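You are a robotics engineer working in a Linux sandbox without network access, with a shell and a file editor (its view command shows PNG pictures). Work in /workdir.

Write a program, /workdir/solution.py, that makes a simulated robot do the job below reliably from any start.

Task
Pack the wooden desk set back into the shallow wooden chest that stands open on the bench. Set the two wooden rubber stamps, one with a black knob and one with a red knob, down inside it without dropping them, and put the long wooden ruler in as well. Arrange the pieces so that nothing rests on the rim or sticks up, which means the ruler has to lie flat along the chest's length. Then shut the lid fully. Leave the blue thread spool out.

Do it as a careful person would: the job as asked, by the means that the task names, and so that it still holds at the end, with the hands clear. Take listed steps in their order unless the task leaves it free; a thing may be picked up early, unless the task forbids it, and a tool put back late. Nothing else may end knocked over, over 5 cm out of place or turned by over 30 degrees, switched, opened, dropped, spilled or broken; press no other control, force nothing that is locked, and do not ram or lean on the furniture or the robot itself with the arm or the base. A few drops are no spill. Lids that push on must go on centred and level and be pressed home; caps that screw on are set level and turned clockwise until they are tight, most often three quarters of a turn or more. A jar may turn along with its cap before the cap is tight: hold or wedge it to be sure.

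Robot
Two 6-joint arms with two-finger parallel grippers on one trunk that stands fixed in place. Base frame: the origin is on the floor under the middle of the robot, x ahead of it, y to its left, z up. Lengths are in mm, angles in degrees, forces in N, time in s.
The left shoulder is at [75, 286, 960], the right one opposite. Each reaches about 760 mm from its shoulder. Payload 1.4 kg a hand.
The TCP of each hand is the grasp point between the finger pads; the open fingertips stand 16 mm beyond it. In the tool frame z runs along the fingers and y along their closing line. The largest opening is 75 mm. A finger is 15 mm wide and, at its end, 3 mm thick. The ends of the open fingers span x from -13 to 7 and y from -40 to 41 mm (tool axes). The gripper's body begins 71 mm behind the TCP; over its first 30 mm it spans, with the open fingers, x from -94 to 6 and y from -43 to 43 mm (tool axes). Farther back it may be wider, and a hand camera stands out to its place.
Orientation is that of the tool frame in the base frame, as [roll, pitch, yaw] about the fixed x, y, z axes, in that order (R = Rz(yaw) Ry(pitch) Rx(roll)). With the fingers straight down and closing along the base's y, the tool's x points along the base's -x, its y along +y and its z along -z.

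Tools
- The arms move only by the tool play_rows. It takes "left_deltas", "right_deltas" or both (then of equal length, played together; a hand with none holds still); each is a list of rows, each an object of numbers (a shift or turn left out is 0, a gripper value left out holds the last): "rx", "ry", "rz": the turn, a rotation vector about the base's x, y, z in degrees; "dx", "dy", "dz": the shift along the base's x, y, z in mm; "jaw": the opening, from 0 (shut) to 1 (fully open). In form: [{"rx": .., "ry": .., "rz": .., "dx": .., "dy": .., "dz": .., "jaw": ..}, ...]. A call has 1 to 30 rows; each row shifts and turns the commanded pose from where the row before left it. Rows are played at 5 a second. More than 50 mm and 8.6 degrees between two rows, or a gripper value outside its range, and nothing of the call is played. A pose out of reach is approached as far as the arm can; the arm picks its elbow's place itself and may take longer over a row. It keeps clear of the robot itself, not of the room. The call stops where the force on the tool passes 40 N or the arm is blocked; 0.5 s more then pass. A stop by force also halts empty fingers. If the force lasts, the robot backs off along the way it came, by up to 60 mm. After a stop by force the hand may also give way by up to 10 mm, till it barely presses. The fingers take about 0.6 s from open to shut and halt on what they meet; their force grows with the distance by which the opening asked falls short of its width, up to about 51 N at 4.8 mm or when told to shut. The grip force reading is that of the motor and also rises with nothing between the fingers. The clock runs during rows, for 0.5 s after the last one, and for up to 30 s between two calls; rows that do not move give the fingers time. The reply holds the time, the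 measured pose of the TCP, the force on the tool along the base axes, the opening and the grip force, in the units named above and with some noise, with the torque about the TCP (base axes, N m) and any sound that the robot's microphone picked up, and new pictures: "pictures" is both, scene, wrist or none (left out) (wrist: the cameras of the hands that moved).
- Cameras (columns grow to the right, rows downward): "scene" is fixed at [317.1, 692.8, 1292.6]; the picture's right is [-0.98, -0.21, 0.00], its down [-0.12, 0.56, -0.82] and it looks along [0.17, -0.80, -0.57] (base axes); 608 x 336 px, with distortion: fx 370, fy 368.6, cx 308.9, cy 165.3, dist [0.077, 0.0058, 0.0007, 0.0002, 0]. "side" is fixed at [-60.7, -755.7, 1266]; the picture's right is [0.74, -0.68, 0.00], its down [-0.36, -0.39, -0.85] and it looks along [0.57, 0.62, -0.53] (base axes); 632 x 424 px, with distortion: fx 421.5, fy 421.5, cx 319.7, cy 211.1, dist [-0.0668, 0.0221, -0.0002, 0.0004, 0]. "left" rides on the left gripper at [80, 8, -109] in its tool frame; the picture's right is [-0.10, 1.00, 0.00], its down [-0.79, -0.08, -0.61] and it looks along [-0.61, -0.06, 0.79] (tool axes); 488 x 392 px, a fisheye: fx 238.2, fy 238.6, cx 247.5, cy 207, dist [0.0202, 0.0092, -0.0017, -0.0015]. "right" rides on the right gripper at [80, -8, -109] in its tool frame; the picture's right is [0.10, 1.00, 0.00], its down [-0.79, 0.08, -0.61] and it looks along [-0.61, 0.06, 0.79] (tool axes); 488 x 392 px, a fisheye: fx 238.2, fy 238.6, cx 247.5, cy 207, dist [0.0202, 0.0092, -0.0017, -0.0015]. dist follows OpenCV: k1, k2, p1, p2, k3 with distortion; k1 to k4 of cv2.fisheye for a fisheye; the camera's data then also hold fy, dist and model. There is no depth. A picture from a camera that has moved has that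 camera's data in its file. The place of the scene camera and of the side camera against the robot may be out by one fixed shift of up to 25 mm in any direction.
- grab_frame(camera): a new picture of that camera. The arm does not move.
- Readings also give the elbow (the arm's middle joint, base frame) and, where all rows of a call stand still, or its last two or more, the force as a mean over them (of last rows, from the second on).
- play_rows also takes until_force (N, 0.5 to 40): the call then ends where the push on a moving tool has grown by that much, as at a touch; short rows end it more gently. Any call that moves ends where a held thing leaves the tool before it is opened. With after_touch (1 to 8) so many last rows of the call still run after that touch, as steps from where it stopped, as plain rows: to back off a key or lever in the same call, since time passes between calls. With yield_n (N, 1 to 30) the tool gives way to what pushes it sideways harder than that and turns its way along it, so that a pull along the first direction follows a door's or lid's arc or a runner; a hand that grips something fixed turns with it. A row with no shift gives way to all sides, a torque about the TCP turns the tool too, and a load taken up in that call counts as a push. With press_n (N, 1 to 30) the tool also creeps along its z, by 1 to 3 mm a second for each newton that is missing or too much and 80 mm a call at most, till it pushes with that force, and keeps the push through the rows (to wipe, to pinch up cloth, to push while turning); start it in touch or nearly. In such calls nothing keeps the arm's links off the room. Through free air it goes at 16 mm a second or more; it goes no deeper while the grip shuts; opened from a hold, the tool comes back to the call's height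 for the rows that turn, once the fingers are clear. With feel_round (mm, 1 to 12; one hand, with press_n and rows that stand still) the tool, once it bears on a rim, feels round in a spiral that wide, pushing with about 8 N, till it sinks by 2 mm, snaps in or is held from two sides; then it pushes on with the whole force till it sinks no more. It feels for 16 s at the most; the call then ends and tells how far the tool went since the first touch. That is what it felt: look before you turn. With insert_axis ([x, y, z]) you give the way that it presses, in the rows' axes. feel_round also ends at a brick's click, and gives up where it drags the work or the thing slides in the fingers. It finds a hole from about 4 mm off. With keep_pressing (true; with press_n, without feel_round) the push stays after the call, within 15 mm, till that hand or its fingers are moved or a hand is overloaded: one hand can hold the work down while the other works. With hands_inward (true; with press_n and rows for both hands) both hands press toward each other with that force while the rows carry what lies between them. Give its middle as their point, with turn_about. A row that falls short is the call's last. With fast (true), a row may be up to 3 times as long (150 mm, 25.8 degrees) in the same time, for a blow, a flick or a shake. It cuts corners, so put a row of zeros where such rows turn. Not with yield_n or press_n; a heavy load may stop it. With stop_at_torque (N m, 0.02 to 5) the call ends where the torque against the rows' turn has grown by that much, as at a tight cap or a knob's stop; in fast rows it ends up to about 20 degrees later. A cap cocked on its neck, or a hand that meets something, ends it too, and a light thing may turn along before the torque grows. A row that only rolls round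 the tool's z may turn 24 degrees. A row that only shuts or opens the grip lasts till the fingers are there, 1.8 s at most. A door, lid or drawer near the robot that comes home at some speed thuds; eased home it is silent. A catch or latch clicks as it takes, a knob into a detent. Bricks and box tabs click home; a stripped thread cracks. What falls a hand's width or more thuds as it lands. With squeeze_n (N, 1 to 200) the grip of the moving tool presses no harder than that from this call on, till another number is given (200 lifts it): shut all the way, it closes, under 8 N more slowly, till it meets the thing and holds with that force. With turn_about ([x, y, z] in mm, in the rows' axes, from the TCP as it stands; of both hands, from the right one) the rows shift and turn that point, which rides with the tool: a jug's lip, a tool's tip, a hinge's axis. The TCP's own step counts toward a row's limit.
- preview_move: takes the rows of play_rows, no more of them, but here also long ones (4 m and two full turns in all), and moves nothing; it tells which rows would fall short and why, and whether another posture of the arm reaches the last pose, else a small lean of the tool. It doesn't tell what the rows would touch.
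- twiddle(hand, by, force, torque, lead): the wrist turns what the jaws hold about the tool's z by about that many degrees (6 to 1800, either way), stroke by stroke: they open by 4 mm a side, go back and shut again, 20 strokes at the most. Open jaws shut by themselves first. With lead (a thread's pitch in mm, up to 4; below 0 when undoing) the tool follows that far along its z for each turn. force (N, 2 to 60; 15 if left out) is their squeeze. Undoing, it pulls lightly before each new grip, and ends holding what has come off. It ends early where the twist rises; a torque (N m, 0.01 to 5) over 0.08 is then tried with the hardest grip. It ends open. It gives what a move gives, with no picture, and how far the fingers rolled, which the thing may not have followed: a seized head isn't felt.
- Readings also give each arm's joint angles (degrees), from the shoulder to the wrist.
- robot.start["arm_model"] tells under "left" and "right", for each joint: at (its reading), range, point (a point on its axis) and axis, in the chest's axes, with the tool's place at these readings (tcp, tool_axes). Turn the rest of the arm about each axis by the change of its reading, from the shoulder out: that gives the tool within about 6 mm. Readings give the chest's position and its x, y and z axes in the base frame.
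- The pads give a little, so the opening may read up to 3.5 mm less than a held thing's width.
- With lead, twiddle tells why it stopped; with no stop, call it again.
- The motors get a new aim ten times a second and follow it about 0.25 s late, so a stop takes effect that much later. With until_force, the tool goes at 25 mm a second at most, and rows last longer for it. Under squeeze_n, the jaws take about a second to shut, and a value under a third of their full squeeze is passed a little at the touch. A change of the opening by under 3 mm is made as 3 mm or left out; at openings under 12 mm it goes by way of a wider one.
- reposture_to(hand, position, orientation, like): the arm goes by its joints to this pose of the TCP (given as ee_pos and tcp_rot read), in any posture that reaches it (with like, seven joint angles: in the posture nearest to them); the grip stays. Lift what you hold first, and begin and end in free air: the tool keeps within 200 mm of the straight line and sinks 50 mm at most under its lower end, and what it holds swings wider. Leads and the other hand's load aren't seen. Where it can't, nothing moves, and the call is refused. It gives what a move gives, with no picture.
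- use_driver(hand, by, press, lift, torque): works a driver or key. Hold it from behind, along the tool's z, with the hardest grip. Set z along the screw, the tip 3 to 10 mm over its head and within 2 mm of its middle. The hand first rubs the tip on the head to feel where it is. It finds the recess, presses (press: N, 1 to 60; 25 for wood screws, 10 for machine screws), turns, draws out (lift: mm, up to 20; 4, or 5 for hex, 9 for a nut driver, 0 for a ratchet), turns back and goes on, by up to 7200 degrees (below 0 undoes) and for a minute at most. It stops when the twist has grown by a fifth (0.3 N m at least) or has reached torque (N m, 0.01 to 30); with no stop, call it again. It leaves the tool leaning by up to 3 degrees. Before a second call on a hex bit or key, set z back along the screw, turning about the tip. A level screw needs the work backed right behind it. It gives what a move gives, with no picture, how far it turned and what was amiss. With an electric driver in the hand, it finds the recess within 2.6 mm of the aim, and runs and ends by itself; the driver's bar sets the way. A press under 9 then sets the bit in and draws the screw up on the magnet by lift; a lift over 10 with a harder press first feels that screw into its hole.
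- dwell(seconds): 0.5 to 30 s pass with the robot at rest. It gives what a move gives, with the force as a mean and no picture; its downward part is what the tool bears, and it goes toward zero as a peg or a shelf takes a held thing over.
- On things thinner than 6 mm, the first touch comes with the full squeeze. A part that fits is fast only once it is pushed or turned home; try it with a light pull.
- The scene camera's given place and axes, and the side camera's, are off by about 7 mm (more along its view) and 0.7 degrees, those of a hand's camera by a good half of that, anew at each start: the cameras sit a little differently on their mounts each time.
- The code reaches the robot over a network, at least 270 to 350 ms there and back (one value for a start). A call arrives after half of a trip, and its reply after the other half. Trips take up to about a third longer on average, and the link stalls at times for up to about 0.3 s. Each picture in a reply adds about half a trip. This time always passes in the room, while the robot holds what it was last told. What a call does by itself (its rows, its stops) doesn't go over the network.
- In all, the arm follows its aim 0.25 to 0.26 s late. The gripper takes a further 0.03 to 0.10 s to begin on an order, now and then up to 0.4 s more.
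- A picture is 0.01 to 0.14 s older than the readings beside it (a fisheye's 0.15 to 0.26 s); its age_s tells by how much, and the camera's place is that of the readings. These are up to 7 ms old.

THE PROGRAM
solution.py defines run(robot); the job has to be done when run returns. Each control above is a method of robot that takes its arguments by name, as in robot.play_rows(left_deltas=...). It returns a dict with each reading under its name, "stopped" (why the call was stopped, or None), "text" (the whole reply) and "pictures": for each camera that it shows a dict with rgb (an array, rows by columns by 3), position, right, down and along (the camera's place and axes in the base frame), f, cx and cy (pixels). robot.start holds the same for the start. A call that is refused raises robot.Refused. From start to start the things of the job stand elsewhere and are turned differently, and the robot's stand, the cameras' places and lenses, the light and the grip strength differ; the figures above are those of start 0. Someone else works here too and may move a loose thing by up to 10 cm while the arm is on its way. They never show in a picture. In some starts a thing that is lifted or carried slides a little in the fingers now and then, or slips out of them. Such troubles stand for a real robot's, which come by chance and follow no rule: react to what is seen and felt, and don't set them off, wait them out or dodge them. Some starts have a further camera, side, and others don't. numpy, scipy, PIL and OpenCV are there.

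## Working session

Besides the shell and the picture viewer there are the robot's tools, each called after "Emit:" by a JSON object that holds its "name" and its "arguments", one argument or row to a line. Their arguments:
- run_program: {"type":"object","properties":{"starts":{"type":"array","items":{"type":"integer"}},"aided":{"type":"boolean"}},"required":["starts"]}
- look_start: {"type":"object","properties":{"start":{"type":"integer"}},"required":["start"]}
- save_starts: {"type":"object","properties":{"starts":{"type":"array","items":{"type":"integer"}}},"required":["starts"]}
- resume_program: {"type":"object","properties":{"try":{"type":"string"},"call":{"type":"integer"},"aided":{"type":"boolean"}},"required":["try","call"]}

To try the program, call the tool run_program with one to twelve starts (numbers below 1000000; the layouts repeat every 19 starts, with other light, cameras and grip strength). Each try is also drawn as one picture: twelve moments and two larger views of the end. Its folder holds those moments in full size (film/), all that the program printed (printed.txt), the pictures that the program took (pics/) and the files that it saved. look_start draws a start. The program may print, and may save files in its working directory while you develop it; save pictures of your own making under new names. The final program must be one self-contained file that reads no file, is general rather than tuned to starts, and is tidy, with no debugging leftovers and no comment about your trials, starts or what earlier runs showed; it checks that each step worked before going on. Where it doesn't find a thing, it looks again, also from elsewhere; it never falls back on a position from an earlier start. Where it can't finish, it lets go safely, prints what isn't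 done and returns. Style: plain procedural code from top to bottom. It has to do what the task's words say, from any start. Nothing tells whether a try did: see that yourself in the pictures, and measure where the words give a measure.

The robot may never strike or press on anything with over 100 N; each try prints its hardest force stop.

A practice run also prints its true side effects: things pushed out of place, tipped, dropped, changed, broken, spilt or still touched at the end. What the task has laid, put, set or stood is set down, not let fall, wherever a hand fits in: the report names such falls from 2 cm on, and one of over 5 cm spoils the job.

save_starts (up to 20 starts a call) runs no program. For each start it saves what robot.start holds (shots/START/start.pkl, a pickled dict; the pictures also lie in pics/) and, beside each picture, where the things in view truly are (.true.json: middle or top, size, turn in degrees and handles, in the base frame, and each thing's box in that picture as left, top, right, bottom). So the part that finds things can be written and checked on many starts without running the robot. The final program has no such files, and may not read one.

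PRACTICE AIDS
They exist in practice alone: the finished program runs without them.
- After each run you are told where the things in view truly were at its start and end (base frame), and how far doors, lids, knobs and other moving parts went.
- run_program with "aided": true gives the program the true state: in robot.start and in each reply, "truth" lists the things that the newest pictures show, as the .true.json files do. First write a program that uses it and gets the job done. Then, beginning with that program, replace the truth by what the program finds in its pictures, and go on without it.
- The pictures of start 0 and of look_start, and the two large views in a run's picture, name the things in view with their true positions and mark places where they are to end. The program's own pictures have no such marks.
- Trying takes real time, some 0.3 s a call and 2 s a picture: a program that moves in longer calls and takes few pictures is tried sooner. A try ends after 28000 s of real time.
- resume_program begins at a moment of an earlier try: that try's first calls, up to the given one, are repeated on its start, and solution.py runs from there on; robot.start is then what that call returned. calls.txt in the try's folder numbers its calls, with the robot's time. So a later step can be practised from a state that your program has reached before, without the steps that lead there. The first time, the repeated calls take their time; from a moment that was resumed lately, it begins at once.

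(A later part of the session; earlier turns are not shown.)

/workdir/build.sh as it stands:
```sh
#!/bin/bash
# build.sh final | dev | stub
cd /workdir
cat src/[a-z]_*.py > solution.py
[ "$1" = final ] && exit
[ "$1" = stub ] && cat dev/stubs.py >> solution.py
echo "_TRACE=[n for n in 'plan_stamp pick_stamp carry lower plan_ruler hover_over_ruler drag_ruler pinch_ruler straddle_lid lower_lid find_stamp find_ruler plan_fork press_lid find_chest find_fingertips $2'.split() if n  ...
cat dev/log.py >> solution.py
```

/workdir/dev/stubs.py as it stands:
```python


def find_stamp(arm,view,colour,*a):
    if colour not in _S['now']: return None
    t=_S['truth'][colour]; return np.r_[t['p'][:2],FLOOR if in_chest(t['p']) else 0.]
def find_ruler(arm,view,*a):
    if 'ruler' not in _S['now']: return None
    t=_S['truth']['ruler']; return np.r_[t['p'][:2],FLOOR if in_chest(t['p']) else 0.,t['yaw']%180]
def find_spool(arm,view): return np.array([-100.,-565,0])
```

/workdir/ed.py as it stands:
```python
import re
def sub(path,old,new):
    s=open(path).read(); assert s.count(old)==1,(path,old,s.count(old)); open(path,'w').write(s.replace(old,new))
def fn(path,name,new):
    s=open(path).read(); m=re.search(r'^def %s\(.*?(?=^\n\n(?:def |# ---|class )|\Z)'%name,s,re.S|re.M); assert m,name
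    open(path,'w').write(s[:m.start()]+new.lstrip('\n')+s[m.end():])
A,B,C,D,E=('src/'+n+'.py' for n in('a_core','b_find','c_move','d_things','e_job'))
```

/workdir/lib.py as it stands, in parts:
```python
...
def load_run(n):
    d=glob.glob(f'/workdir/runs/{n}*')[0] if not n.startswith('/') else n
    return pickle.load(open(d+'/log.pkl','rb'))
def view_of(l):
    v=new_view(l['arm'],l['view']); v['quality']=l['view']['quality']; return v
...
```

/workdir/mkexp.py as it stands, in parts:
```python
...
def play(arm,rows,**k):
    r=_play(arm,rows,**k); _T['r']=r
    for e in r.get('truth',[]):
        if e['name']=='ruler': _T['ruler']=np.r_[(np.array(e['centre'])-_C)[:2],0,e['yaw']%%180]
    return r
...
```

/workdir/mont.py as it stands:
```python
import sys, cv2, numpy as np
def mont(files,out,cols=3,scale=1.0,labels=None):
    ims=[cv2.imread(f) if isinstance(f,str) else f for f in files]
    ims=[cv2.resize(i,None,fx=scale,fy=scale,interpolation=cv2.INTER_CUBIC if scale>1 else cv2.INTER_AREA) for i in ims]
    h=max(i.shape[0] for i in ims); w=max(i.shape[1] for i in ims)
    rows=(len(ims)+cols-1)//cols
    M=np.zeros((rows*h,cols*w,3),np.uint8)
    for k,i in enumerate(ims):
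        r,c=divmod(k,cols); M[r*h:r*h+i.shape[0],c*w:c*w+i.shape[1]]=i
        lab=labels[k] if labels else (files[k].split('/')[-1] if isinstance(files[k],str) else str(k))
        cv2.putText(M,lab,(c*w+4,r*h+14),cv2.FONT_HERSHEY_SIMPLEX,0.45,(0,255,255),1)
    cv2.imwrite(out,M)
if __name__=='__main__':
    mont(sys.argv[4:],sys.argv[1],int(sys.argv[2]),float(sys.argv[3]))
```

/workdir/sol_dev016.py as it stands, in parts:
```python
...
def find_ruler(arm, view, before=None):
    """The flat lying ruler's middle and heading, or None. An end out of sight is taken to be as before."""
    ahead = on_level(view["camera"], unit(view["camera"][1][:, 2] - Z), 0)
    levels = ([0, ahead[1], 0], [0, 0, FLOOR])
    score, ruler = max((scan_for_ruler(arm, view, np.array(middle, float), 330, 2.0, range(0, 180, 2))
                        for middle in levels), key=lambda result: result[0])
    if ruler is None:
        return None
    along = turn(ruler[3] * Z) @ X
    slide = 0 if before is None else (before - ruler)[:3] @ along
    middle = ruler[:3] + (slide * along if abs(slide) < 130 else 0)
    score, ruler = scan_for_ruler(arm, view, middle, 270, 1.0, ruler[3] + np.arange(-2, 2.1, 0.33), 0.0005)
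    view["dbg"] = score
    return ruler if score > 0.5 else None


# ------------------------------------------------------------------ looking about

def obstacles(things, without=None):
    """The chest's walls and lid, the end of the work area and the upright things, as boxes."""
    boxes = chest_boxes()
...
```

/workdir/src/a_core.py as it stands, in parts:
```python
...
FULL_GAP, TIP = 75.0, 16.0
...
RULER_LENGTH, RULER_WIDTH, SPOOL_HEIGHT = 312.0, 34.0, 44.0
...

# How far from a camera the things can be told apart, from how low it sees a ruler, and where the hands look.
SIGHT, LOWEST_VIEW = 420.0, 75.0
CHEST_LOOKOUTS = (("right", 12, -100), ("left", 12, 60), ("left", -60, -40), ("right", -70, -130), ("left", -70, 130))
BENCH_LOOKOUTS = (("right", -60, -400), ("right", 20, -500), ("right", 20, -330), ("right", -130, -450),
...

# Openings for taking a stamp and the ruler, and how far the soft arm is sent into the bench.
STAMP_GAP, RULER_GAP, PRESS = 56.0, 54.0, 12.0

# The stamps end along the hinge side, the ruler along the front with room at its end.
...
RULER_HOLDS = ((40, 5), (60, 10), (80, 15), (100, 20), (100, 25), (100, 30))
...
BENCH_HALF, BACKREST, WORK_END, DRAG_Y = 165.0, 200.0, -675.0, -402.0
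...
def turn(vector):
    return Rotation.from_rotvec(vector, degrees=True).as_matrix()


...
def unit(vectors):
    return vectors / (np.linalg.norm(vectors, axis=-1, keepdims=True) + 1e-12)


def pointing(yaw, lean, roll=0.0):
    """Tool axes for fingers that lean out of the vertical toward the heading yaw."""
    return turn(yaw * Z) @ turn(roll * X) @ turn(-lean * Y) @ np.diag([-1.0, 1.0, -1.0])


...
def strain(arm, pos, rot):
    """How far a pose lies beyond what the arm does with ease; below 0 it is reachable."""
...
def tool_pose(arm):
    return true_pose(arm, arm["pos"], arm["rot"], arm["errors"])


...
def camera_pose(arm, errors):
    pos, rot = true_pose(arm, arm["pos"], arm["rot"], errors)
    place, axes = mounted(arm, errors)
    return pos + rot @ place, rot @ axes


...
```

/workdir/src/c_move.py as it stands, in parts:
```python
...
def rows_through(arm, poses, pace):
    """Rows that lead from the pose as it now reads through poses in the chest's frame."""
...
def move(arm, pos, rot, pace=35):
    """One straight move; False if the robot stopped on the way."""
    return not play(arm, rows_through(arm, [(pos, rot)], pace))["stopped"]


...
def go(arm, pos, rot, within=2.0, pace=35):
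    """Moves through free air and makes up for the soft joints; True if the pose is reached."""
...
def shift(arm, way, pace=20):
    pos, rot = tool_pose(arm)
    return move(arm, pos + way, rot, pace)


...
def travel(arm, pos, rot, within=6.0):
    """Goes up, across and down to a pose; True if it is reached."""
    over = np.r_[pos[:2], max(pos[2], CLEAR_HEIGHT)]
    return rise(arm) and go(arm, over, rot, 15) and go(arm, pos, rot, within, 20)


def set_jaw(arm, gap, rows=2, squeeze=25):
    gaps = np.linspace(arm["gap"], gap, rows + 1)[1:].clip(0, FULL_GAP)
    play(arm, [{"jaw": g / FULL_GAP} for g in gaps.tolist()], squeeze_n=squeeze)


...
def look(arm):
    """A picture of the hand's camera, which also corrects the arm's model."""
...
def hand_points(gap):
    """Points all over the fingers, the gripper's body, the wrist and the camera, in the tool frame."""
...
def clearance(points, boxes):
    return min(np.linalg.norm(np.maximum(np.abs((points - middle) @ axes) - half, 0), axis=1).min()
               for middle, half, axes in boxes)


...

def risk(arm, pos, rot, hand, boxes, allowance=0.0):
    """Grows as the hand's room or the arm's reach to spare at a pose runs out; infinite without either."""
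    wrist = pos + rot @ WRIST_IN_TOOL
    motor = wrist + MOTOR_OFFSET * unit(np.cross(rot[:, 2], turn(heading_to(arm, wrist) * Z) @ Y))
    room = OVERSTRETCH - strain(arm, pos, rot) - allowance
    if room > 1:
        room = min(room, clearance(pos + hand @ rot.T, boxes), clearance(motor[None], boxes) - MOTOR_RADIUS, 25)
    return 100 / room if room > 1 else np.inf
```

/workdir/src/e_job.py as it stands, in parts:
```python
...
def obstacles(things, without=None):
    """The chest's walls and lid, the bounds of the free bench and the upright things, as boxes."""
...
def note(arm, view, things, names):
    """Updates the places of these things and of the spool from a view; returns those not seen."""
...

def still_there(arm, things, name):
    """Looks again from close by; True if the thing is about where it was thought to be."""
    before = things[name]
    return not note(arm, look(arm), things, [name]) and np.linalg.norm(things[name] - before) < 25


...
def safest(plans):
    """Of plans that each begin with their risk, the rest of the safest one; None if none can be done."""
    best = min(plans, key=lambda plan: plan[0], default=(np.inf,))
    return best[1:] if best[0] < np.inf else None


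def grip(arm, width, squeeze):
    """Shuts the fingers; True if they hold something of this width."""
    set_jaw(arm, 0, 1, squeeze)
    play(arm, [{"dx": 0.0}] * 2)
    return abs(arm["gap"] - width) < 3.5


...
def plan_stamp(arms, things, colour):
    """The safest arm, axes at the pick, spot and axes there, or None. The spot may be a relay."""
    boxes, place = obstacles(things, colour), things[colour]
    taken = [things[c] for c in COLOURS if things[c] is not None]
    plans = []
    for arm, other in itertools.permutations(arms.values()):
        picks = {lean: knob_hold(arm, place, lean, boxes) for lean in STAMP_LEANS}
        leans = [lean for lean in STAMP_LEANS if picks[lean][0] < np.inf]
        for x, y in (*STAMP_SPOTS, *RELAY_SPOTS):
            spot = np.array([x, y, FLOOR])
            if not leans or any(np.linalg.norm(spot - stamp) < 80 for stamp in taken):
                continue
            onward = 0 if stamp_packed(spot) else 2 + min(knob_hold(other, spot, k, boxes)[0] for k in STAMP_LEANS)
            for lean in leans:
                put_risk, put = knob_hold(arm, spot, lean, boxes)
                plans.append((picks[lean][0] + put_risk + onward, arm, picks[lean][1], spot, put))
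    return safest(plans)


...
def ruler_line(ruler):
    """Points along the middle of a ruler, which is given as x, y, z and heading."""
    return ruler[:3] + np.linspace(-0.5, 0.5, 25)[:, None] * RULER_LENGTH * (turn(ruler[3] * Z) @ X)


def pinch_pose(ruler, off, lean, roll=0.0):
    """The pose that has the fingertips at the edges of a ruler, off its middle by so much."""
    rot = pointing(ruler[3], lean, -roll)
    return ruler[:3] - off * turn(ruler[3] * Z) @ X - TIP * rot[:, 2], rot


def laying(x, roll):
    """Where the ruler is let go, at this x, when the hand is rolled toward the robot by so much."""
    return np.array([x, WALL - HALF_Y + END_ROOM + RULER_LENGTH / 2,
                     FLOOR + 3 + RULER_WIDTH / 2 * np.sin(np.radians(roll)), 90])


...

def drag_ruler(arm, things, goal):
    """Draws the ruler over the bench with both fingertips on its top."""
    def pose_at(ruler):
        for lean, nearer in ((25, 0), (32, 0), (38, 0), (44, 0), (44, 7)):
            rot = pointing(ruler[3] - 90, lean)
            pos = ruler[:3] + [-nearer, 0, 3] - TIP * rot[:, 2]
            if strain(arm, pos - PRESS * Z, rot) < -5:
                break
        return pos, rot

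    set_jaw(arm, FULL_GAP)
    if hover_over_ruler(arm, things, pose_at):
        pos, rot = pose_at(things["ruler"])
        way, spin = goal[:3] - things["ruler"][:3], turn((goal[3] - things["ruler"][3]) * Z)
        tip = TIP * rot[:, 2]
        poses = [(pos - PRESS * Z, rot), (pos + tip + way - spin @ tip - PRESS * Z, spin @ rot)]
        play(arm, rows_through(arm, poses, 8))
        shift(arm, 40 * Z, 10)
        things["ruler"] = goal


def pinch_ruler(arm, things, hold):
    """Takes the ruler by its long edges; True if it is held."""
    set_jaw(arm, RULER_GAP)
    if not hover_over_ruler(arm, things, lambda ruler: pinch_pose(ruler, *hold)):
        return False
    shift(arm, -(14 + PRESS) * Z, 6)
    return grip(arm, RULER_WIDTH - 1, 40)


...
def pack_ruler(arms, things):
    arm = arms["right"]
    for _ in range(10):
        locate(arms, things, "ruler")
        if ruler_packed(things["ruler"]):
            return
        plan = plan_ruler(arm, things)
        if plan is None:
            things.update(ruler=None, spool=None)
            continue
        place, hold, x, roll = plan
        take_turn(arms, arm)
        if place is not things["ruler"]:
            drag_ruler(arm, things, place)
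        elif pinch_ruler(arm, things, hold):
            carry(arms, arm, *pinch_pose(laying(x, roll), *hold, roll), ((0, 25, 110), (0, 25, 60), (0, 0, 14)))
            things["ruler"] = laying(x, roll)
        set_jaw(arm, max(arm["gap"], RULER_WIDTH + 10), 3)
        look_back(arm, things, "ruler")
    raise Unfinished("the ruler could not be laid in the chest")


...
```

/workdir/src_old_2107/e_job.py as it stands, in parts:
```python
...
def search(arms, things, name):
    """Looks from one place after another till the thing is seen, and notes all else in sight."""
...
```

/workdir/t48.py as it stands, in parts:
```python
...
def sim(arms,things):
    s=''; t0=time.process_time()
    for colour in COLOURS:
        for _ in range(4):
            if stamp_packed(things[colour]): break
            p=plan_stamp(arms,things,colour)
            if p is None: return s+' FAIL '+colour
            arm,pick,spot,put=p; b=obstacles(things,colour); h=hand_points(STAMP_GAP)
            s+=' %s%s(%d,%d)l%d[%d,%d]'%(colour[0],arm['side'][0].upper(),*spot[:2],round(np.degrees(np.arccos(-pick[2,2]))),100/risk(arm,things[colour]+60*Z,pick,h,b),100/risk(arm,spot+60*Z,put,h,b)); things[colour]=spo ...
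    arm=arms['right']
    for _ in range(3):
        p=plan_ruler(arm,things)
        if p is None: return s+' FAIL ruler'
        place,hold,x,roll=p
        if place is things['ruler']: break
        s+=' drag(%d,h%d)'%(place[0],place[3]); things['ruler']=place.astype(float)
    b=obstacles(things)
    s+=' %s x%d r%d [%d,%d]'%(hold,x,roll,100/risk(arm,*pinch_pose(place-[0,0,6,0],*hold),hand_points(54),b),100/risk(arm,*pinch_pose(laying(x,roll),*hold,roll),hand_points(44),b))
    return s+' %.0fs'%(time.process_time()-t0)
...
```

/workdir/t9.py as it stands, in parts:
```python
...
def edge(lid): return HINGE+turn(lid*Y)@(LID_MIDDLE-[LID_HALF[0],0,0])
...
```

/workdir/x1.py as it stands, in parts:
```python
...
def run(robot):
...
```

View /workdir/v/a.png

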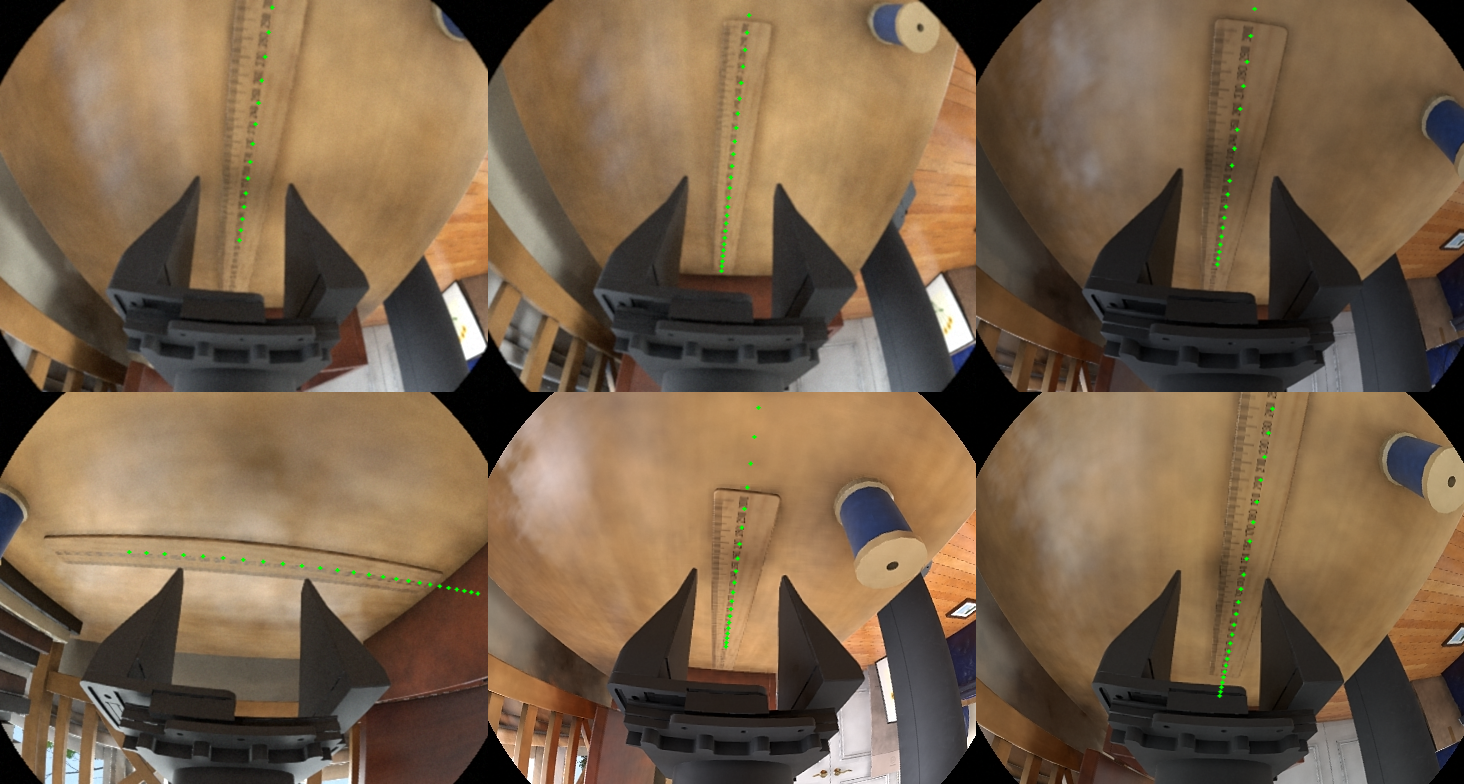

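```bash
cd /workdir && nproc && cat > t59.py <<'EOF'
from lib import *
from multiprocessing import Pool
import re
def cases(run):
    D=load_run(run); L=open(run+'/trace.txt').read().split('\n'); out=[]; k=None
    for l in L:
        m=re.search(r'look#(\d+)',l)
        if m: k=int(m.group(1))
        m=re.search(r'find_ruler \w+ \S+ (\[(.*?)\]|None) -> (\[(.*?)\]|None)',l)
        if m and k is not None:
            lk=D['looks'][k]; t=lk['truth'].get('ruler')
            if t is None or t['foot']>1 or t['tilt']>1: continue
            if 'chest' in lk['truth'] and np.abs(lk['truth']['chest'][0]).max()>0: continue
            out.append((run[-12:],k,lk,None if m.group(2) is None else np.array(m.group(2).split(),float),np.r_[t['p'][:2],0,t['yaw']%180]))
    return out
if __name__=='__main__':
    C_=[]
    for r in sorted(glob.glob('/workdir/runs/01[3469]_*')):
        try: C_+=cases(r)[:10]
        except Exception as e: print(r,e)
    print(len(C_)); pickle.dump(C_,open('RC.pkl','wb'))
EOF
python t59.py
cat > t60.py <<'EOF'
from lib import *
from multiprocessing import Pool
C_=pickle.load(open('RC.pkl','rb'))
def f(i):
    name,k,l,before,t=C_[i]; v=view_of(l); t0=time.process_time(); r=find_ruler(l['arm'],v,before)
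    return i,r,v.get('dbg',0),v['camera'][0][2],time.process_time()-t0
if __name__=='__main__':
    with Pool(2) as P: R=P.map(f,range(len(C_)))
    pickle.dump(R,open('RR.pkl','wb'))
    for lo,hi in((0,150),(150,235),(235,600)):
        E_=[]; miss_=0
        for i,r,s,h,dt in R:
            if not lo<=h<hi: continue
            t=C_[i][4]
            if r is None: miss_+=1; continue
            e=turn(-t[3]*Z)@(r-t)[:3]; E_.append([e[0],e[1],r[3]-t[3],s])
            if abs(e[0])>15 or abs(e[1])>6: print('  ',i,C_[i][:2],'h%d'%h,C_[i][3],r,t,'%.2f'%s)
        E_=np.array(E_); print(lo,hi,len(E_),'none',miss_,'pct 0/5/50/95/100'); print(np.round(np.percentile(E_,[0,5,50,95,100],axis=0).T,2).tolist())
    print(np.mean([r[4] for r in R]))
EOF
time python t60.py
```

```text
2
234
   2 ('013_start101', 18) h128 [  -1.  -432.3    0.    90. ] [  68.3 -608.9    0.    92. ] [  62. -439.    0.   92.] 0.67
   24 ('013_start104', 26) h107 [ -29.1 -408.     0.    89. ] [ -28.1 -480.1    0.    89. ] [ -28. -403.    0.   89.] 0.88
   36 ('014_start105', 42) h104 [ -40.5 -408.1    0.    91. ] [ -38.3 -515.5    0.    91.3] [ -40. -404.    0.   91.] 0.94
   91 ('016_start106', 23) h78 [  -4.  -431.5    0.    90. ] [ -62.1 -362.8    0.    89. ] [ -58. -438.    0.   89.] 0.68
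   119 ('016_start120', 21) h132 [  21.3 -402.1    0.    84.3] [   7.9 -532.9    0.    84. ] [  22. -396.    0.   84.] 0.70
   122 ('016_start120', 24) h131 [  21.8 -403.6    0.    84. ] [   8.2 -532.1    0.    84. ] [  22. -396.    0.   84.] 0.71
   197 ('019_start125', 23) h77 [  -4.  -431.3    0.    90.3] [  -7.  -431.3    0.    90.3] [   0. -425.    0.   90.] 0.89
   198 ('019_start125', 24) h78 [  -7.  -431.3    0.    90.3] [  -7.  -431.3    0.    90.6] [   0. -425.    0.   90.] 0.81
   226 ('019_start129', 18) h132 [   0.  -430.5    0.    90. ] [ -16.  -430.5    0.    90. ] [ -17. -480.    0.   90.] 0.98
   227 ('019_start129', 19) h132 [ -16.  -430.5    0.    90. ] [ -16.  -430.5    0.    90. ] [ -17. -480.    0.   90.] 1.35
0 150 85 none 7 pct 0/5/50/95/100
[[-169.99, -63.69, -5.77, -1.11, 75.15], [-3.28, -1.16, 0.01, 4.98, 7.0], [-0.36, -0.34, 0.31, 0.66, 0.99], [0.5, 0.69, 1.1, 1.46, 1.65]]
150 235 65 none 4 pct 0/5/50/95/100
[[-10.16, -8.88, -5.5, -2.22, 0.51], [-3.06, -1.95, 0.04, 3.1, 4.3], [-0.35, -0.35, 0.31, 0.64, 0.99], [0.6, 0.74, 1.4, 1.7, 1.77]]
   3 ('013_start101', 19) h265 [  68.3 -608.9    0.    92. ] [  64.9 -525.     0.    91.7] [  62. -439.    0.   92.] 0.92
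   120 ('016_start120', 22) h268 [   7.9 -532.9    0.    84. ] [  19.5 -416.5    0.    84. ] [  22. -396.    0.   84.] 0.69
   123 ('016_start120', 25) h269 [   8.2 -532.1    0.    84. ] [  20.5 -415.7    0.    84. ] [  22. -396.    0.   84.] 0.69
235 600 73 none 0 pct 0/5/50/95/100
[[-86.02, -8.84, -5.49, -2.01, -0.56], [-2.32, -1.13, 0.07, 3.0, 3.07], [-0.35, -0.02, -0.02, 0.64, 0.65], [0.69, 0.88, 1.44, 1.79, 1.88]]
1.2985561807051287
real	2m35.349s
user	4m52.687s
sys	0m11.990s
```

```bash
cd /workdir && cp -r src src_old_019 && cat > e7.py <<'EOF'
from ed import *
sub(A,'''# How far from a camera the things can be told apart, from how low it sees a ruler, and where the hands look.
SIGHT, LOWEST_VIEW = 420.0, 75.0
''','''# How far from a camera the things can be told apart, and from how low it sees a ruler and the ruler's ends.
SIGHT, LOWEST_VIEW, LOWEST_END_VIEW = 420.0, 75.0, 150.0

# Where the hands look.
''')
sub(A,'''# Openings for taking a stamp and the ruler, and how far the soft arm is sent into the bench.
STAMP_GAP, RULER_GAP, PRESS = 56.0, 54.0, 12.0
''','''# Openings for taking a stamp and the ruler.
STAMP_GAP, RULER_GAP = 56.0, 60.0

# How far beyond the ruler's middle the fingertips come down to draw it, and where they meet its far edge.
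HOOK_LANDING, HOOK_TOUCH = 32.0, 22.0
''')
sub(D,'''    view["dbg"] = score
    return ruler if score > 0.5 else None
''','''    view["dbg"] = score
    if score < 0.5:
        return None
    if before is not None and view["camera"][0][2] < LOWEST_END_VIEW:
        along = turn(ruler[3] * Z) @ X
        ruler[:3] += (before - ruler)[:3] @ along * along
    return ruler
''')
sub(C,'''def risk(arm''','''def swing_way(arm, pos):
    """The way, up and outward, that a place goes when the whole arm swings about its shoulder."""
    way = pos - arm["base"] - arm["errors"][6:9]
    return unit(np.cross(way, np.cross(Z, way)))


def risk(arm''')
fn(E,'still_there','''
def still_there(arm, things, name, within=25):
    """Looks again from close by; True if the thing is about where it was thought to be."""
    before = things[name]
    return not note(arm, look(arm), things, [name]) and np.linalg.norm(things[name] - before) < within
''')
fn(E,'plan_ruler','''
def plan_ruler(arm, things, drags):
    """The safest place to take the ruler from, the hold on it, and x and roll for laying it, or None.

    The more often it has been drawn already, the sooner the place where it lies will do.
    """
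    hand, narrow = hand_points(RULER_GAP), hand_points(RULER_WIDTH + 10)
    boxes, ruler = obstacles(things), things["ruler"]
    places = [(-2 - 10 * drags, 0, ruler)]
    for x, heading in itertools.product(range(-70, 51, 5), (90, 82)):
        goal = np.array([x, DRAG_Y, 0, heading])
        room = clearance(ruler_line(goal), boxes[4:]) - RULER_WIDTH / 2
        if room > 1:
            places.append((30 / room + np.linalg.norm((goal - ruler) * [1, 1, 0, 6]) / 40, 8, goal))
    plans = []
    for hold in RULER_HOLDS:
        put_risk, x, roll = min((risk(arm, *pinch_pose(laying(x, roll), *hold, roll), narrow, boxes) + roll / 15 + x / 50,
                                 x, roll) for x in range(-60, -15, 4) for roll in range(0, 31, 5))
        for effort, allowance, place in places:
            pick_risk = risk(arm, *pinch_pose(place, *hold), hand, boxes, allowance)
            plans.append((pick_risk + put_risk + effort + hold[0] / 100, place, hold, x, roll))
    return safest(plans)
''')
fn(E,'hover_over_ruler','''
def land_at_ruler(arm, things, pose_at):
    """Closes in on the ruler and presses the fingertips down by it; False if it has moved meanwhile.

    The last bit is a swing about the shoulder, for the soft arm skids outward when it is sent straight down.
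    """
    pos, rot = pose_at(things["ruler"])
    up = swing_way(arm, pos)
    if not travel(arm, pos + 20 * up + 58 * Z, rot):
        return False
    for within in (25, 8):
        if camera_pose(arm, arm["errors"])[0][2] > LOWEST_VIEW and not still_there(arm, things, "ruler", within):
            return False
        pos, rot = pose_at(things["ruler"])
        arrived = go(arm, pos + 20 * up, rot, 3, 15)
    return arrived and all(move(arm, pos - depth * up, rot, 6) for depth in (4, 8))


def drag_pose(arm, ruler, beyond, leans=(25, 32, 38)):
    """The least leaning pose in easy reach that has both fingertips so far beyond the ruler's middle line."""
    for lean in leans:
        rot = pointing(ruler[3] - 90, lean)
        pos = ruler[:3] + turn(ruler[3] * Z) @ [0, -beyond, 3] - TIP * rot[:, 2]
        if strain(arm, pos, rot) < -10:
            break
    return pos, rot
''')
sub(E,"beyond, leans=(25, 32, 38)):","beyond):"); sub(E,"for lean in leans:\n        rot = pointing(ruler[3] - 90","for lean in (25, 32, 38):\n        rot = pointing(ruler[3] - 90")
fn(E,'drag_ruler','''
def drag_ruler(arm, things, goal):
    """Draws the ruler over the bench: by its far edge where that does it, else with the fingertips on its top."""
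    way = goal - things["ruler"]
    hooked = abs(way[1]) < 12 - way[0] and strain(arm, *drag_pose(arm, things["ruler"], HOOK_LANDING)) < 3
    set_jaw(arm, FULL_GAP)
    if not land_at_ruler(arm, things, lambda ruler: drag_pose(arm, ruler, hooked * HOOK_LANDING - 4)):
        return
    ruler, (pos, rot) = things["ruler"], tool_pose(arm)
    tip = (pos + TIP * rot[:, 2] - ruler[:3]) @ turn(ruler[3] * Z)
    if hooked:
        tip[1] = -HOOK_TOUCH
    poses = []
    for place in (ruler, goal):
        axes = turn((place[3] - ruler[3]) * Z) @ rot
        poses.append((place[:3] + turn(place[3] * Z) @ tip - TIP * axes[:, 2], axes))
    play(arm, rows_through(arm, poses, 6))
    move(arm, *poses[1], 6)
    shift(arm, 40 * swing_way(arm, poses[1][0]), 8)
    things["ruler"] = goal
''')
fn(E,'pinch_ruler','''
def pinch_ruler(arm, things, hold):
    """Takes the ruler by its long edges; True if it is held."""
    set_jaw(arm, RULER_GAP)
    return land_at_ruler(arm, things, lambda ruler: pinch_pose(ruler, *hold)) and grip(arm, RULER_WIDTH - 1, 40)
''')
sub(E,'''    arm = arms["right"]
    for _ in range(10):''','''    arm, drags = arms["right"], 0
    for _ in range(10):''')
sub(E,"plan = plan_ruler(arm, things)","plan = plan_ruler(arm, things, drags)")
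sub(E,'''        if place is not things["ruler"]:
            drag_ruler''','''        drags = 0 if place is things["ruler"] else drags + 1
        if drags:
            drag_ruler''')
EOF
python e7.py && sed -i 's/hover_over_ruler/land_at_ruler/' build.sh && sed -i 's/p=plan_ruler(arm,things)/p=plan_ruler(arm,things,0)/; s/place-\[0,0,6,0\]/place/; s/hand_points(54)/hand_points(60)/' t48.py && timeout 550 python t48.py
```

```text
[-6.6, -6.6, -6.5, -3.6, -2.7, -1.6, -1.5, -1.2, -1.1, -1.0, -0.8, -0.7, -0.7, -0.6, -0.4, -0.3, -0.1, 0.0, 0.2, 0.2, 0.2, 0.2, 0.9, 1.1, 2.4, 2.5, 2.5, 2.9, 3.5, 3.5, 3.7, 4.8, 5.3, 5.6]
106 540,185 j4 -6.6/1.9 bL(55,-70)l42[19,25] rR(-60,-135)l42[25,17] rL(55,70)l28[25,25] drag(-40,h82) (100, 25) x-24 r30 [10,4] 4s
106 540,185 j4 -6.6/1.8 bL(55,-70)l42[19,25] rR(-60,-135)l42[25,17] rL(55,70)l28[25,25] drag(-40,h82) (100, 25) x-24 r30 [10,4] 4s
125 540,185 j4 -6.5/1.5 bL(55,-70)l42[18,25] rR(-60,-135)l42[25,17] rL(55,70)l28[25,25] drag(-40,h82) (100, 25) x-20 r30 [10,5] 4s
116 540,185 j4 -0.8/-0.5 bL(55,-70)l42[10,25] rR(-60,-135)l35[25,25] rL(55,70)l28[25,23] drag(-50,h90) (100, 20) x-20 r25 [20,13] 4s
123 540,185 j4 5.6/-2.2 bR(-60,-135)l28[25,25] bL(55,70)l35[25,25] rR(-60,-135)l28[25,25] rL(55,160)l35[25,22] drag(-20,h90) (100, 20) x-24 r20 [20,20] 5s
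106 540,85 j4 -6.6/1.9 bR(-45,-110)l35[25,25] bL(55,160)l28[24,22] rR(-45,-110)l35[25,25] rL(55,70)l35[25,25] drag(-60,h90) (60, 10) x-20 r30 [14,8] 4s
106 540,85 j4 -6.6/1.8 bR(-45,-110)l35[25,25] bL(55,70)l35[25,25] rR(-45,-110)l35[25,25] rL(55,160)l28[24,22] drag(-60,h90) (60, 10) x-20 r30 [14,8] 4s
125 540,85 j4 -6.5/1.5 bR(-60,-135)l28[25,24] bL(55,70)l35[25,25] rR(-60,-135)l28[25,24] rL(55,160)l35[25,22] drag(-60,h90) (60, 10) x-20 r30 [15,9] 4s
116 540,85 j4 -0.8/-0.5 bR(55,-160)l42[25,14] rR(-45,-70)l28[25,25] rL(55,70)l35[25,25] drag(-50,h90) (80, 15) x-40 r10 [20,19] 4s
123 540,85 j4 5.6/-2.2 bR(55,-160)l35[25,17] rR(-45,-110)l20[25,25] rL(55,70)l35[25,23] drag(-35,h90) (80, 15) x-44 r5 [25,22] 4s
106 490,85 j4 -6.6/1.9 bR(55,-160)l35[25,15] rR(-45,-110)l20[25,25] rL(55,70)l28[25,25] drag(-40,h90) (80, 15) x-48 r5 [25,19] 4s
106 490,85 j4 -6.6/1.8 bR(55,-160)l35[25,15] rR(-45,-110)l20[25,25] rL(55,70)l28[25,25] drag(-40,h90) (80, 15) x-48 r5 [25,19] 5s
125 490,85 j4 -6.5/1.5 bR(55,-160)l35[25,15] rR(-45,-110)l20[25,25] rL(55,70)l28[25,25] drag(-40,h90) (80, 15) x-48 r5 [25,19] 4s
116 490,85 j4 -0.8/-0.5 bR(55,-70)l42[25,25] rR(55,-160)l28[25,19] (60, 10) x-44 r5 [24,23] 3s
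123 490,85 j4 5.6/-2.2 bR(55,-70)l35[25,25] rR(55,-160)l28[25,22] (60, 10) x-48 r0 [25,25] 3s
106 440,85 j4 -6.6/1.9 bR(55,-70)l42[25,25] rR(55,-160)l28[25,22] (80, 15) x-48 r0 [25,23] 3s
106 440,85 j4 -6.6/1.8 bR(55,-70)l42[25,25] rR(55,-160)l28[25,22] (60, 10) x-52 r0 [25,22] 3s
125 440,85 j4 -6.5/1.5 bR(55,-70)l42[25,25] rR(55,-160)l28[25,22] (60, 10) x-52 r0 [25,22] 3s
116 440,85 j4 -0.8/-0.5 bR(55,-70)l35[25,25] rR(55,-160)l28[25,22] (60, 10) x-48 r0 [25,25] 3s
123 440,85 j4 5.6/-2.2 bR(55,-70)l28[25,25] rR(55,-160)l28[25,22] (40, 5) x-48 r0 [25,25] 3s
106 440,-15 j4 -6.6/1.9 bR(55,-70)l28[25,25] rR(55,-160)l28[25,22] (40, 5) x-48 r0 [19,25] 3s
106 440,-15 j4 -6.6/1.8 bR(55,-70)l28[25,25] rR(55,-160)l28[25,22] (40, 5) x-48 r0 [19,25] 3s
125 440,-15 j4 -6.5/1.5 bR(55,-70)l28[25,25] rR(55,-160)l28[25,22] (40, 5) x-48 r0 [18,25] 3s
116 440,-15 j4 -0.8/-0.5 bR(55,-70)l28[25,25] rR(55,70)l35[25,25] (40, 5) x-48 r0 [16,25] 3s
123 440,-15 j4 5.6/-2.2 bR(55,-70)l28[25,25] rR(55,70)l35[25,25] drag(20,h82) (40, 5) x-48 r0 [25,25] 4s
```

```bash
cd /workdir && ./build.sh dev && python -c "import ast;ast.parse(open('solution.py').read())"
```

```text
(no output)
```

Emit:
{"name": "run_program", "arguments": {
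  "starts": [117,124,125,127,129,120],
  "aided": true
}}

```text
start 117: the program ran to its end; ended at 332 s after 178 calls; force stops 0; side effects: none; picture: runs/022_start117/film.png
truly, at the start (base frame, mm): rubber stamp middle [440.0, -240.0, 492.0], turned -90.0 degrees; silverware chest top [540.0, 85.0, 468.0], turned -90.0 degrees; rubber stamp middle [440.0, -360.0, 492.0], turned -90.0 degrees; ruler middle [540.0, -340.0, 456.0], turned -90.0 degrees; silverware chest lid middle [693.0, 85.0, 681.0], turned to 92.0 degrees (shut 0.0, open 92.0)
truly, at the end (base frame, mm): rubber stamp middle [594.0, -76.0, 504.0], turned -91.0 degrees; silverware chest top [540.0, 85.0, 468.0], turned -90.0 degrees; rubber stamp middle [596.0, 243.0, 504.0], turned -4.0 degrees; ruler middle [514.0, 33.0, 468.0], turned -88.0 degrees; silverware chest lid middle [540.0, 85.0, 555.0], turned to -0.0 degrees (shut 0.0, open 92.0)
truly, parts that move: silverware chest lid turns from 0 (shut) to 92 (open) degrees: 92 at the start, -0 to 92 on the way, -0 at the end; box corner sash lock turns from 0 (shut) to 80 (open) degrees: -0 at the start, -0 to -0 on the way, -0 at the end
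Done: the stamps and the ruler are in the chest, and its lid is shut.
t 331.5 calls 178 looks 33 ['[97 181.7] MOVED ruler [   0. -425.] [ -36. -414.] -90.0', '[99 185.2] MOVED ruler [ -46. -411.] [ -62. -409.] -90.0', '[113 214.6] MOVED ruler [ -61. -408.] [ -81. -404.] -90.0']

start 124: the program ran to its end; ended at 359 s after 194 calls; force stops 0; side effects: none; picture: runs/022_start124/film.png
truly, at the start (base frame, mm): rubber stamp middle [440.0, -140.0, 492.0], turned -90.0 degrees; silverware chest top [540.0, 185.0, 468.0], turned -90.0 degrees; rubber stamp middle [440.0, -260.0, 492.0], turned -90.0 degrees; ruler middle [540.0, -240.0, 456.0], turned -90.0 degrees; silverware chest lid middle [693.0, 185.0, 681.0], turned to 92.0 degrees (shut 0.0, open 92.0)
truly, at the end (base frame, mm): rubber stamp middle [596.0, 115.0, 504.0], turned -75.0 degrees; silverware chest top [540.0, 185.0, 468.0], turned -90.0 degrees; rubber stamp middle [601.0, 257.0, 504.0], turned -60.0 degrees; ruler middle [532.0, 136.0, 468.0], turned -88.0 degrees; silverware chest lid middle [540.0, 185.0, 555.0], turned to -0.0 degrees (shut 0.0, open 92.0)
truly, parts that move: silverware chest lid turns from 0 (shut) to 92 (open) degrees: 92 at the start, -0 to 92 on the way, -0 at the end; box corner sash lock turns from 0 (shut) to 80 (open) degrees: -0 at the start, -0 to -0 on the way, -0 at the end
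Done: the stamps and the ruler are in the chest, and its lid is shut.
t 358.6 calls 194 looks 33 ['[111 204.6] MOVED ruler [   0. -425.] [ -36. -415.] -91.0', '[188 341.9] HEARD heard: thud']

start 125: the program ran to its end; ended at 387 s after 219 calls; force stops 0; side effects: none; picture: runs/022_start125/film.png
truly, at the start (base frame, mm): rubber stamp middle [440.0, -140.0, 492.0], turned -90.0 degrees; silverware chest top [540.0, 185.0, 468.0], turned -90.0 degrees; rubber stamp middle [440.0, -260.0, 492.0], turned -90.0 degrees; ruler middle [540.0, -240.0, 456.0], turned -90.0 degrees; silverware chest lid middle [693.0, 185.0, 681.0], turned to 92.0 degrees (shut 0.0, open 92.0)
truly, at the end (base frame, mm): rubber stamp middle [601.0, 119.0, 504.0], turned -74.0 degrees; silverware chest top [540.0, 185.0, 468.0], turned -90.0 degrees; rubber stamp middle [598.0, 256.0, 504.0], turned -89.0 degrees; ruler middle [514.0, 120.0, 468.0], turned -92.0 degrees; silverware chest lid middle [540.0, 185.0, 555.0], turned to -0.0 degrees (shut 0.0, open 92.0)
truly, parts that move: silverware chest lid turns from 0 (shut) to 92 (open) degrees: 92 at the start, -0 to 92 on the way, -0 at the end; box corner sash lock turns from 0 (shut) to 80 (open) degrees: -0 at the start, -0 to -0 on the way, -0 at the end
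Done: the stamps and the ruler are in the chest, and its lid is shut.
t 386.7 calls 219 looks 37 ['[104 187.6] MOVED ruler [   0. -425.] [ -28. -413.] -94.0', '[145 257.3] MOVED ruler [ -45. -407.] [ -87. -402.] -98.0', '[213 370.5] HEARD heard: thud']

start 127: the program ran to its end; ended at 332 s after 182 calls; force stops 0; side effects: none; picture: runs/022_start127/film.png
truly, at the start (base frame, mm): rubber stamp middle [440.0, -240.0, 492.0], turned -90.0 degrees; silverware chest top [540.0, 85.0, 468.0], turned -90.0 degrees; rubber stamp middle [440.0, -360.0, 492.0], turned -90.0 degrees; ruler middle [540.0, -340.0, 456.0], turned -90.0 degrees; silverware chest lid middle [693.0, 85.0, 681.0], turned to 92.0 degrees (shut 0.0, open 92.0)
truly, at the end (base frame, mm): rubber stamp middle [584.0, -78.0, 504.0], turned -92.0 degrees; silverware chest top [540.0, 85.0, 468.0], turned -90.0 degrees; rubber stamp middle [594.0, 243.0, 504.0], turned -3.0 degrees; ruler middle [517.0, 34.0, 468.0], turned -89.0 degrees; silverware chest lid middle [540.0, 85.0, 555.0], turned to -0.0 degrees (shut 0.0, open 92.0)
truly, parts that move: silverware chest lid turns from 0 (shut) to 92 (open) degrees: 92 at the start, -0 to 92 on the way, -0 at the end; box corner sash lock turns from 0 (shut) to 80 (open) degrees: -0 at the start, -0 to -0 on the way, -0 at the end
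Done: the stamps and the ruler are in the chest, and its lid is shut.
t 332.0 calls 182 looks 33 ['[96 178.4] MOVED ruler [   0. -425.] [ -36. -414.] -90.0', '[98 181.9] MOVED ruler [ -46. -411.] [ -64. -408.] -91.0', '[176 315.6] HEARD heard: thud']

start 129: the program ran to its end; ended at 249 s after 136 calls; force stops 0; side effects: none; picture: runs/022_start129/film.png
truly, at the start (base frame, mm): rubber stamp middle [340.0, -240.0, 492.0], turned -90.0 degrees; silverware chest top [440.0, 85.0, 468.0], turned -90.0 degrees; rubber stamp middle [340.0, -360.0, 492.0], turned -90.0 degrees; ruler middle [440.0, -340.0, 456.0], turned -90.0 degrees; silverware chest lid middle [593.0, 85.0, 681.0], turned to 92.0 degrees (shut 0.0, open 92.0)
truly, at the end (base frame, mm): rubber stamp middle [492.0, 11.0, 504.0], turned -95.0 degrees; silverware chest top [440.0, 85.0, 468.0], turned -90.0 degrees; rubber stamp middle [492.0, -72.0, 504.0], turned -93.0 degrees; ruler middle [395.0, 36.0, 468.0], turned -90.0 degrees; silverware chest lid middle [440.0, 85.0, 555.0], turned to -0.0 degrees (shut 0.0, open 92.0)
truly, parts that move: silverware chest lid turns from 0 (shut) to 92 (open) degrees: 92 at the start, -0 to 92 on the way, -0 at the end; box corner sash lock turns from 0 (shut) to 80 (open) degrees: -0 at the start, -0 to -0 on the way, -0 at the end
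Done: the stamps and the ruler are in the chest, and its lid is shut.
t 249.1 calls 136 looks 24 ['[118 210.9] HEARD heard: thud']

start 120: the program ran to its end; ended at 334 s after 177 calls; force stops 0; side effects: none; picture: runs/022_start120/film.png
truly, at the start (base frame, mm): rubber stamp middle [340.0, -340.0, 492.0], turned -90.0 degrees; silverware chest top [440.0, -15.0, 468.0], turned -90.0 degrees; rubber stamp middle [340.0, -460.0, 492.0], turned -90.0 degrees; ruler middle [440.0, -440.0, 456.0], turned -90.0 degrees; silverware chest lid middle [593.0, -15.0, 681.0], turned to 92.0 degrees (shut 0.0, open 92.0)
truly, at the end (base frame, mm): rubber stamp middle [499.0, -88.0, 504.0], turned -69.0 degrees; silverware chest top [440.0, -15.0, 468.0], turned -90.0 degrees; rubber stamp middle [494.0, 50.0, 504.0], turned -20.0 degrees; ruler middle [394.0, -58.0, 468.0], turned -89.0 degrees; silverware chest lid middle [440.0, -15.0, 555.0], turned to -0.0 degrees (shut 0.0, open 92.0)
truly, parts that move: silverware chest lid turns from 0 (shut) to 92 (open) degrees: 92 at the start, -0 to 92 on the way, -0 at the end; box corner sash lock turns from 0 (shut) to 80 (open) degrees: -0 at the start, -0 to -0 on the way, -0 at the end
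Done: the stamps and the ruler are in the chest, and its lid is shut.
t 333.9 calls 177 looks 36 ['[65 124.3] MOVED ruler [   0. -425.] [  68. -461.] -90.0', '[98 190.6] MOVED ruler [  69. -461.] [  55. -405.] -93.0', '[100 194.1] MOVED ruler [  45. -400.] [  23. -394.] -95.0']
```

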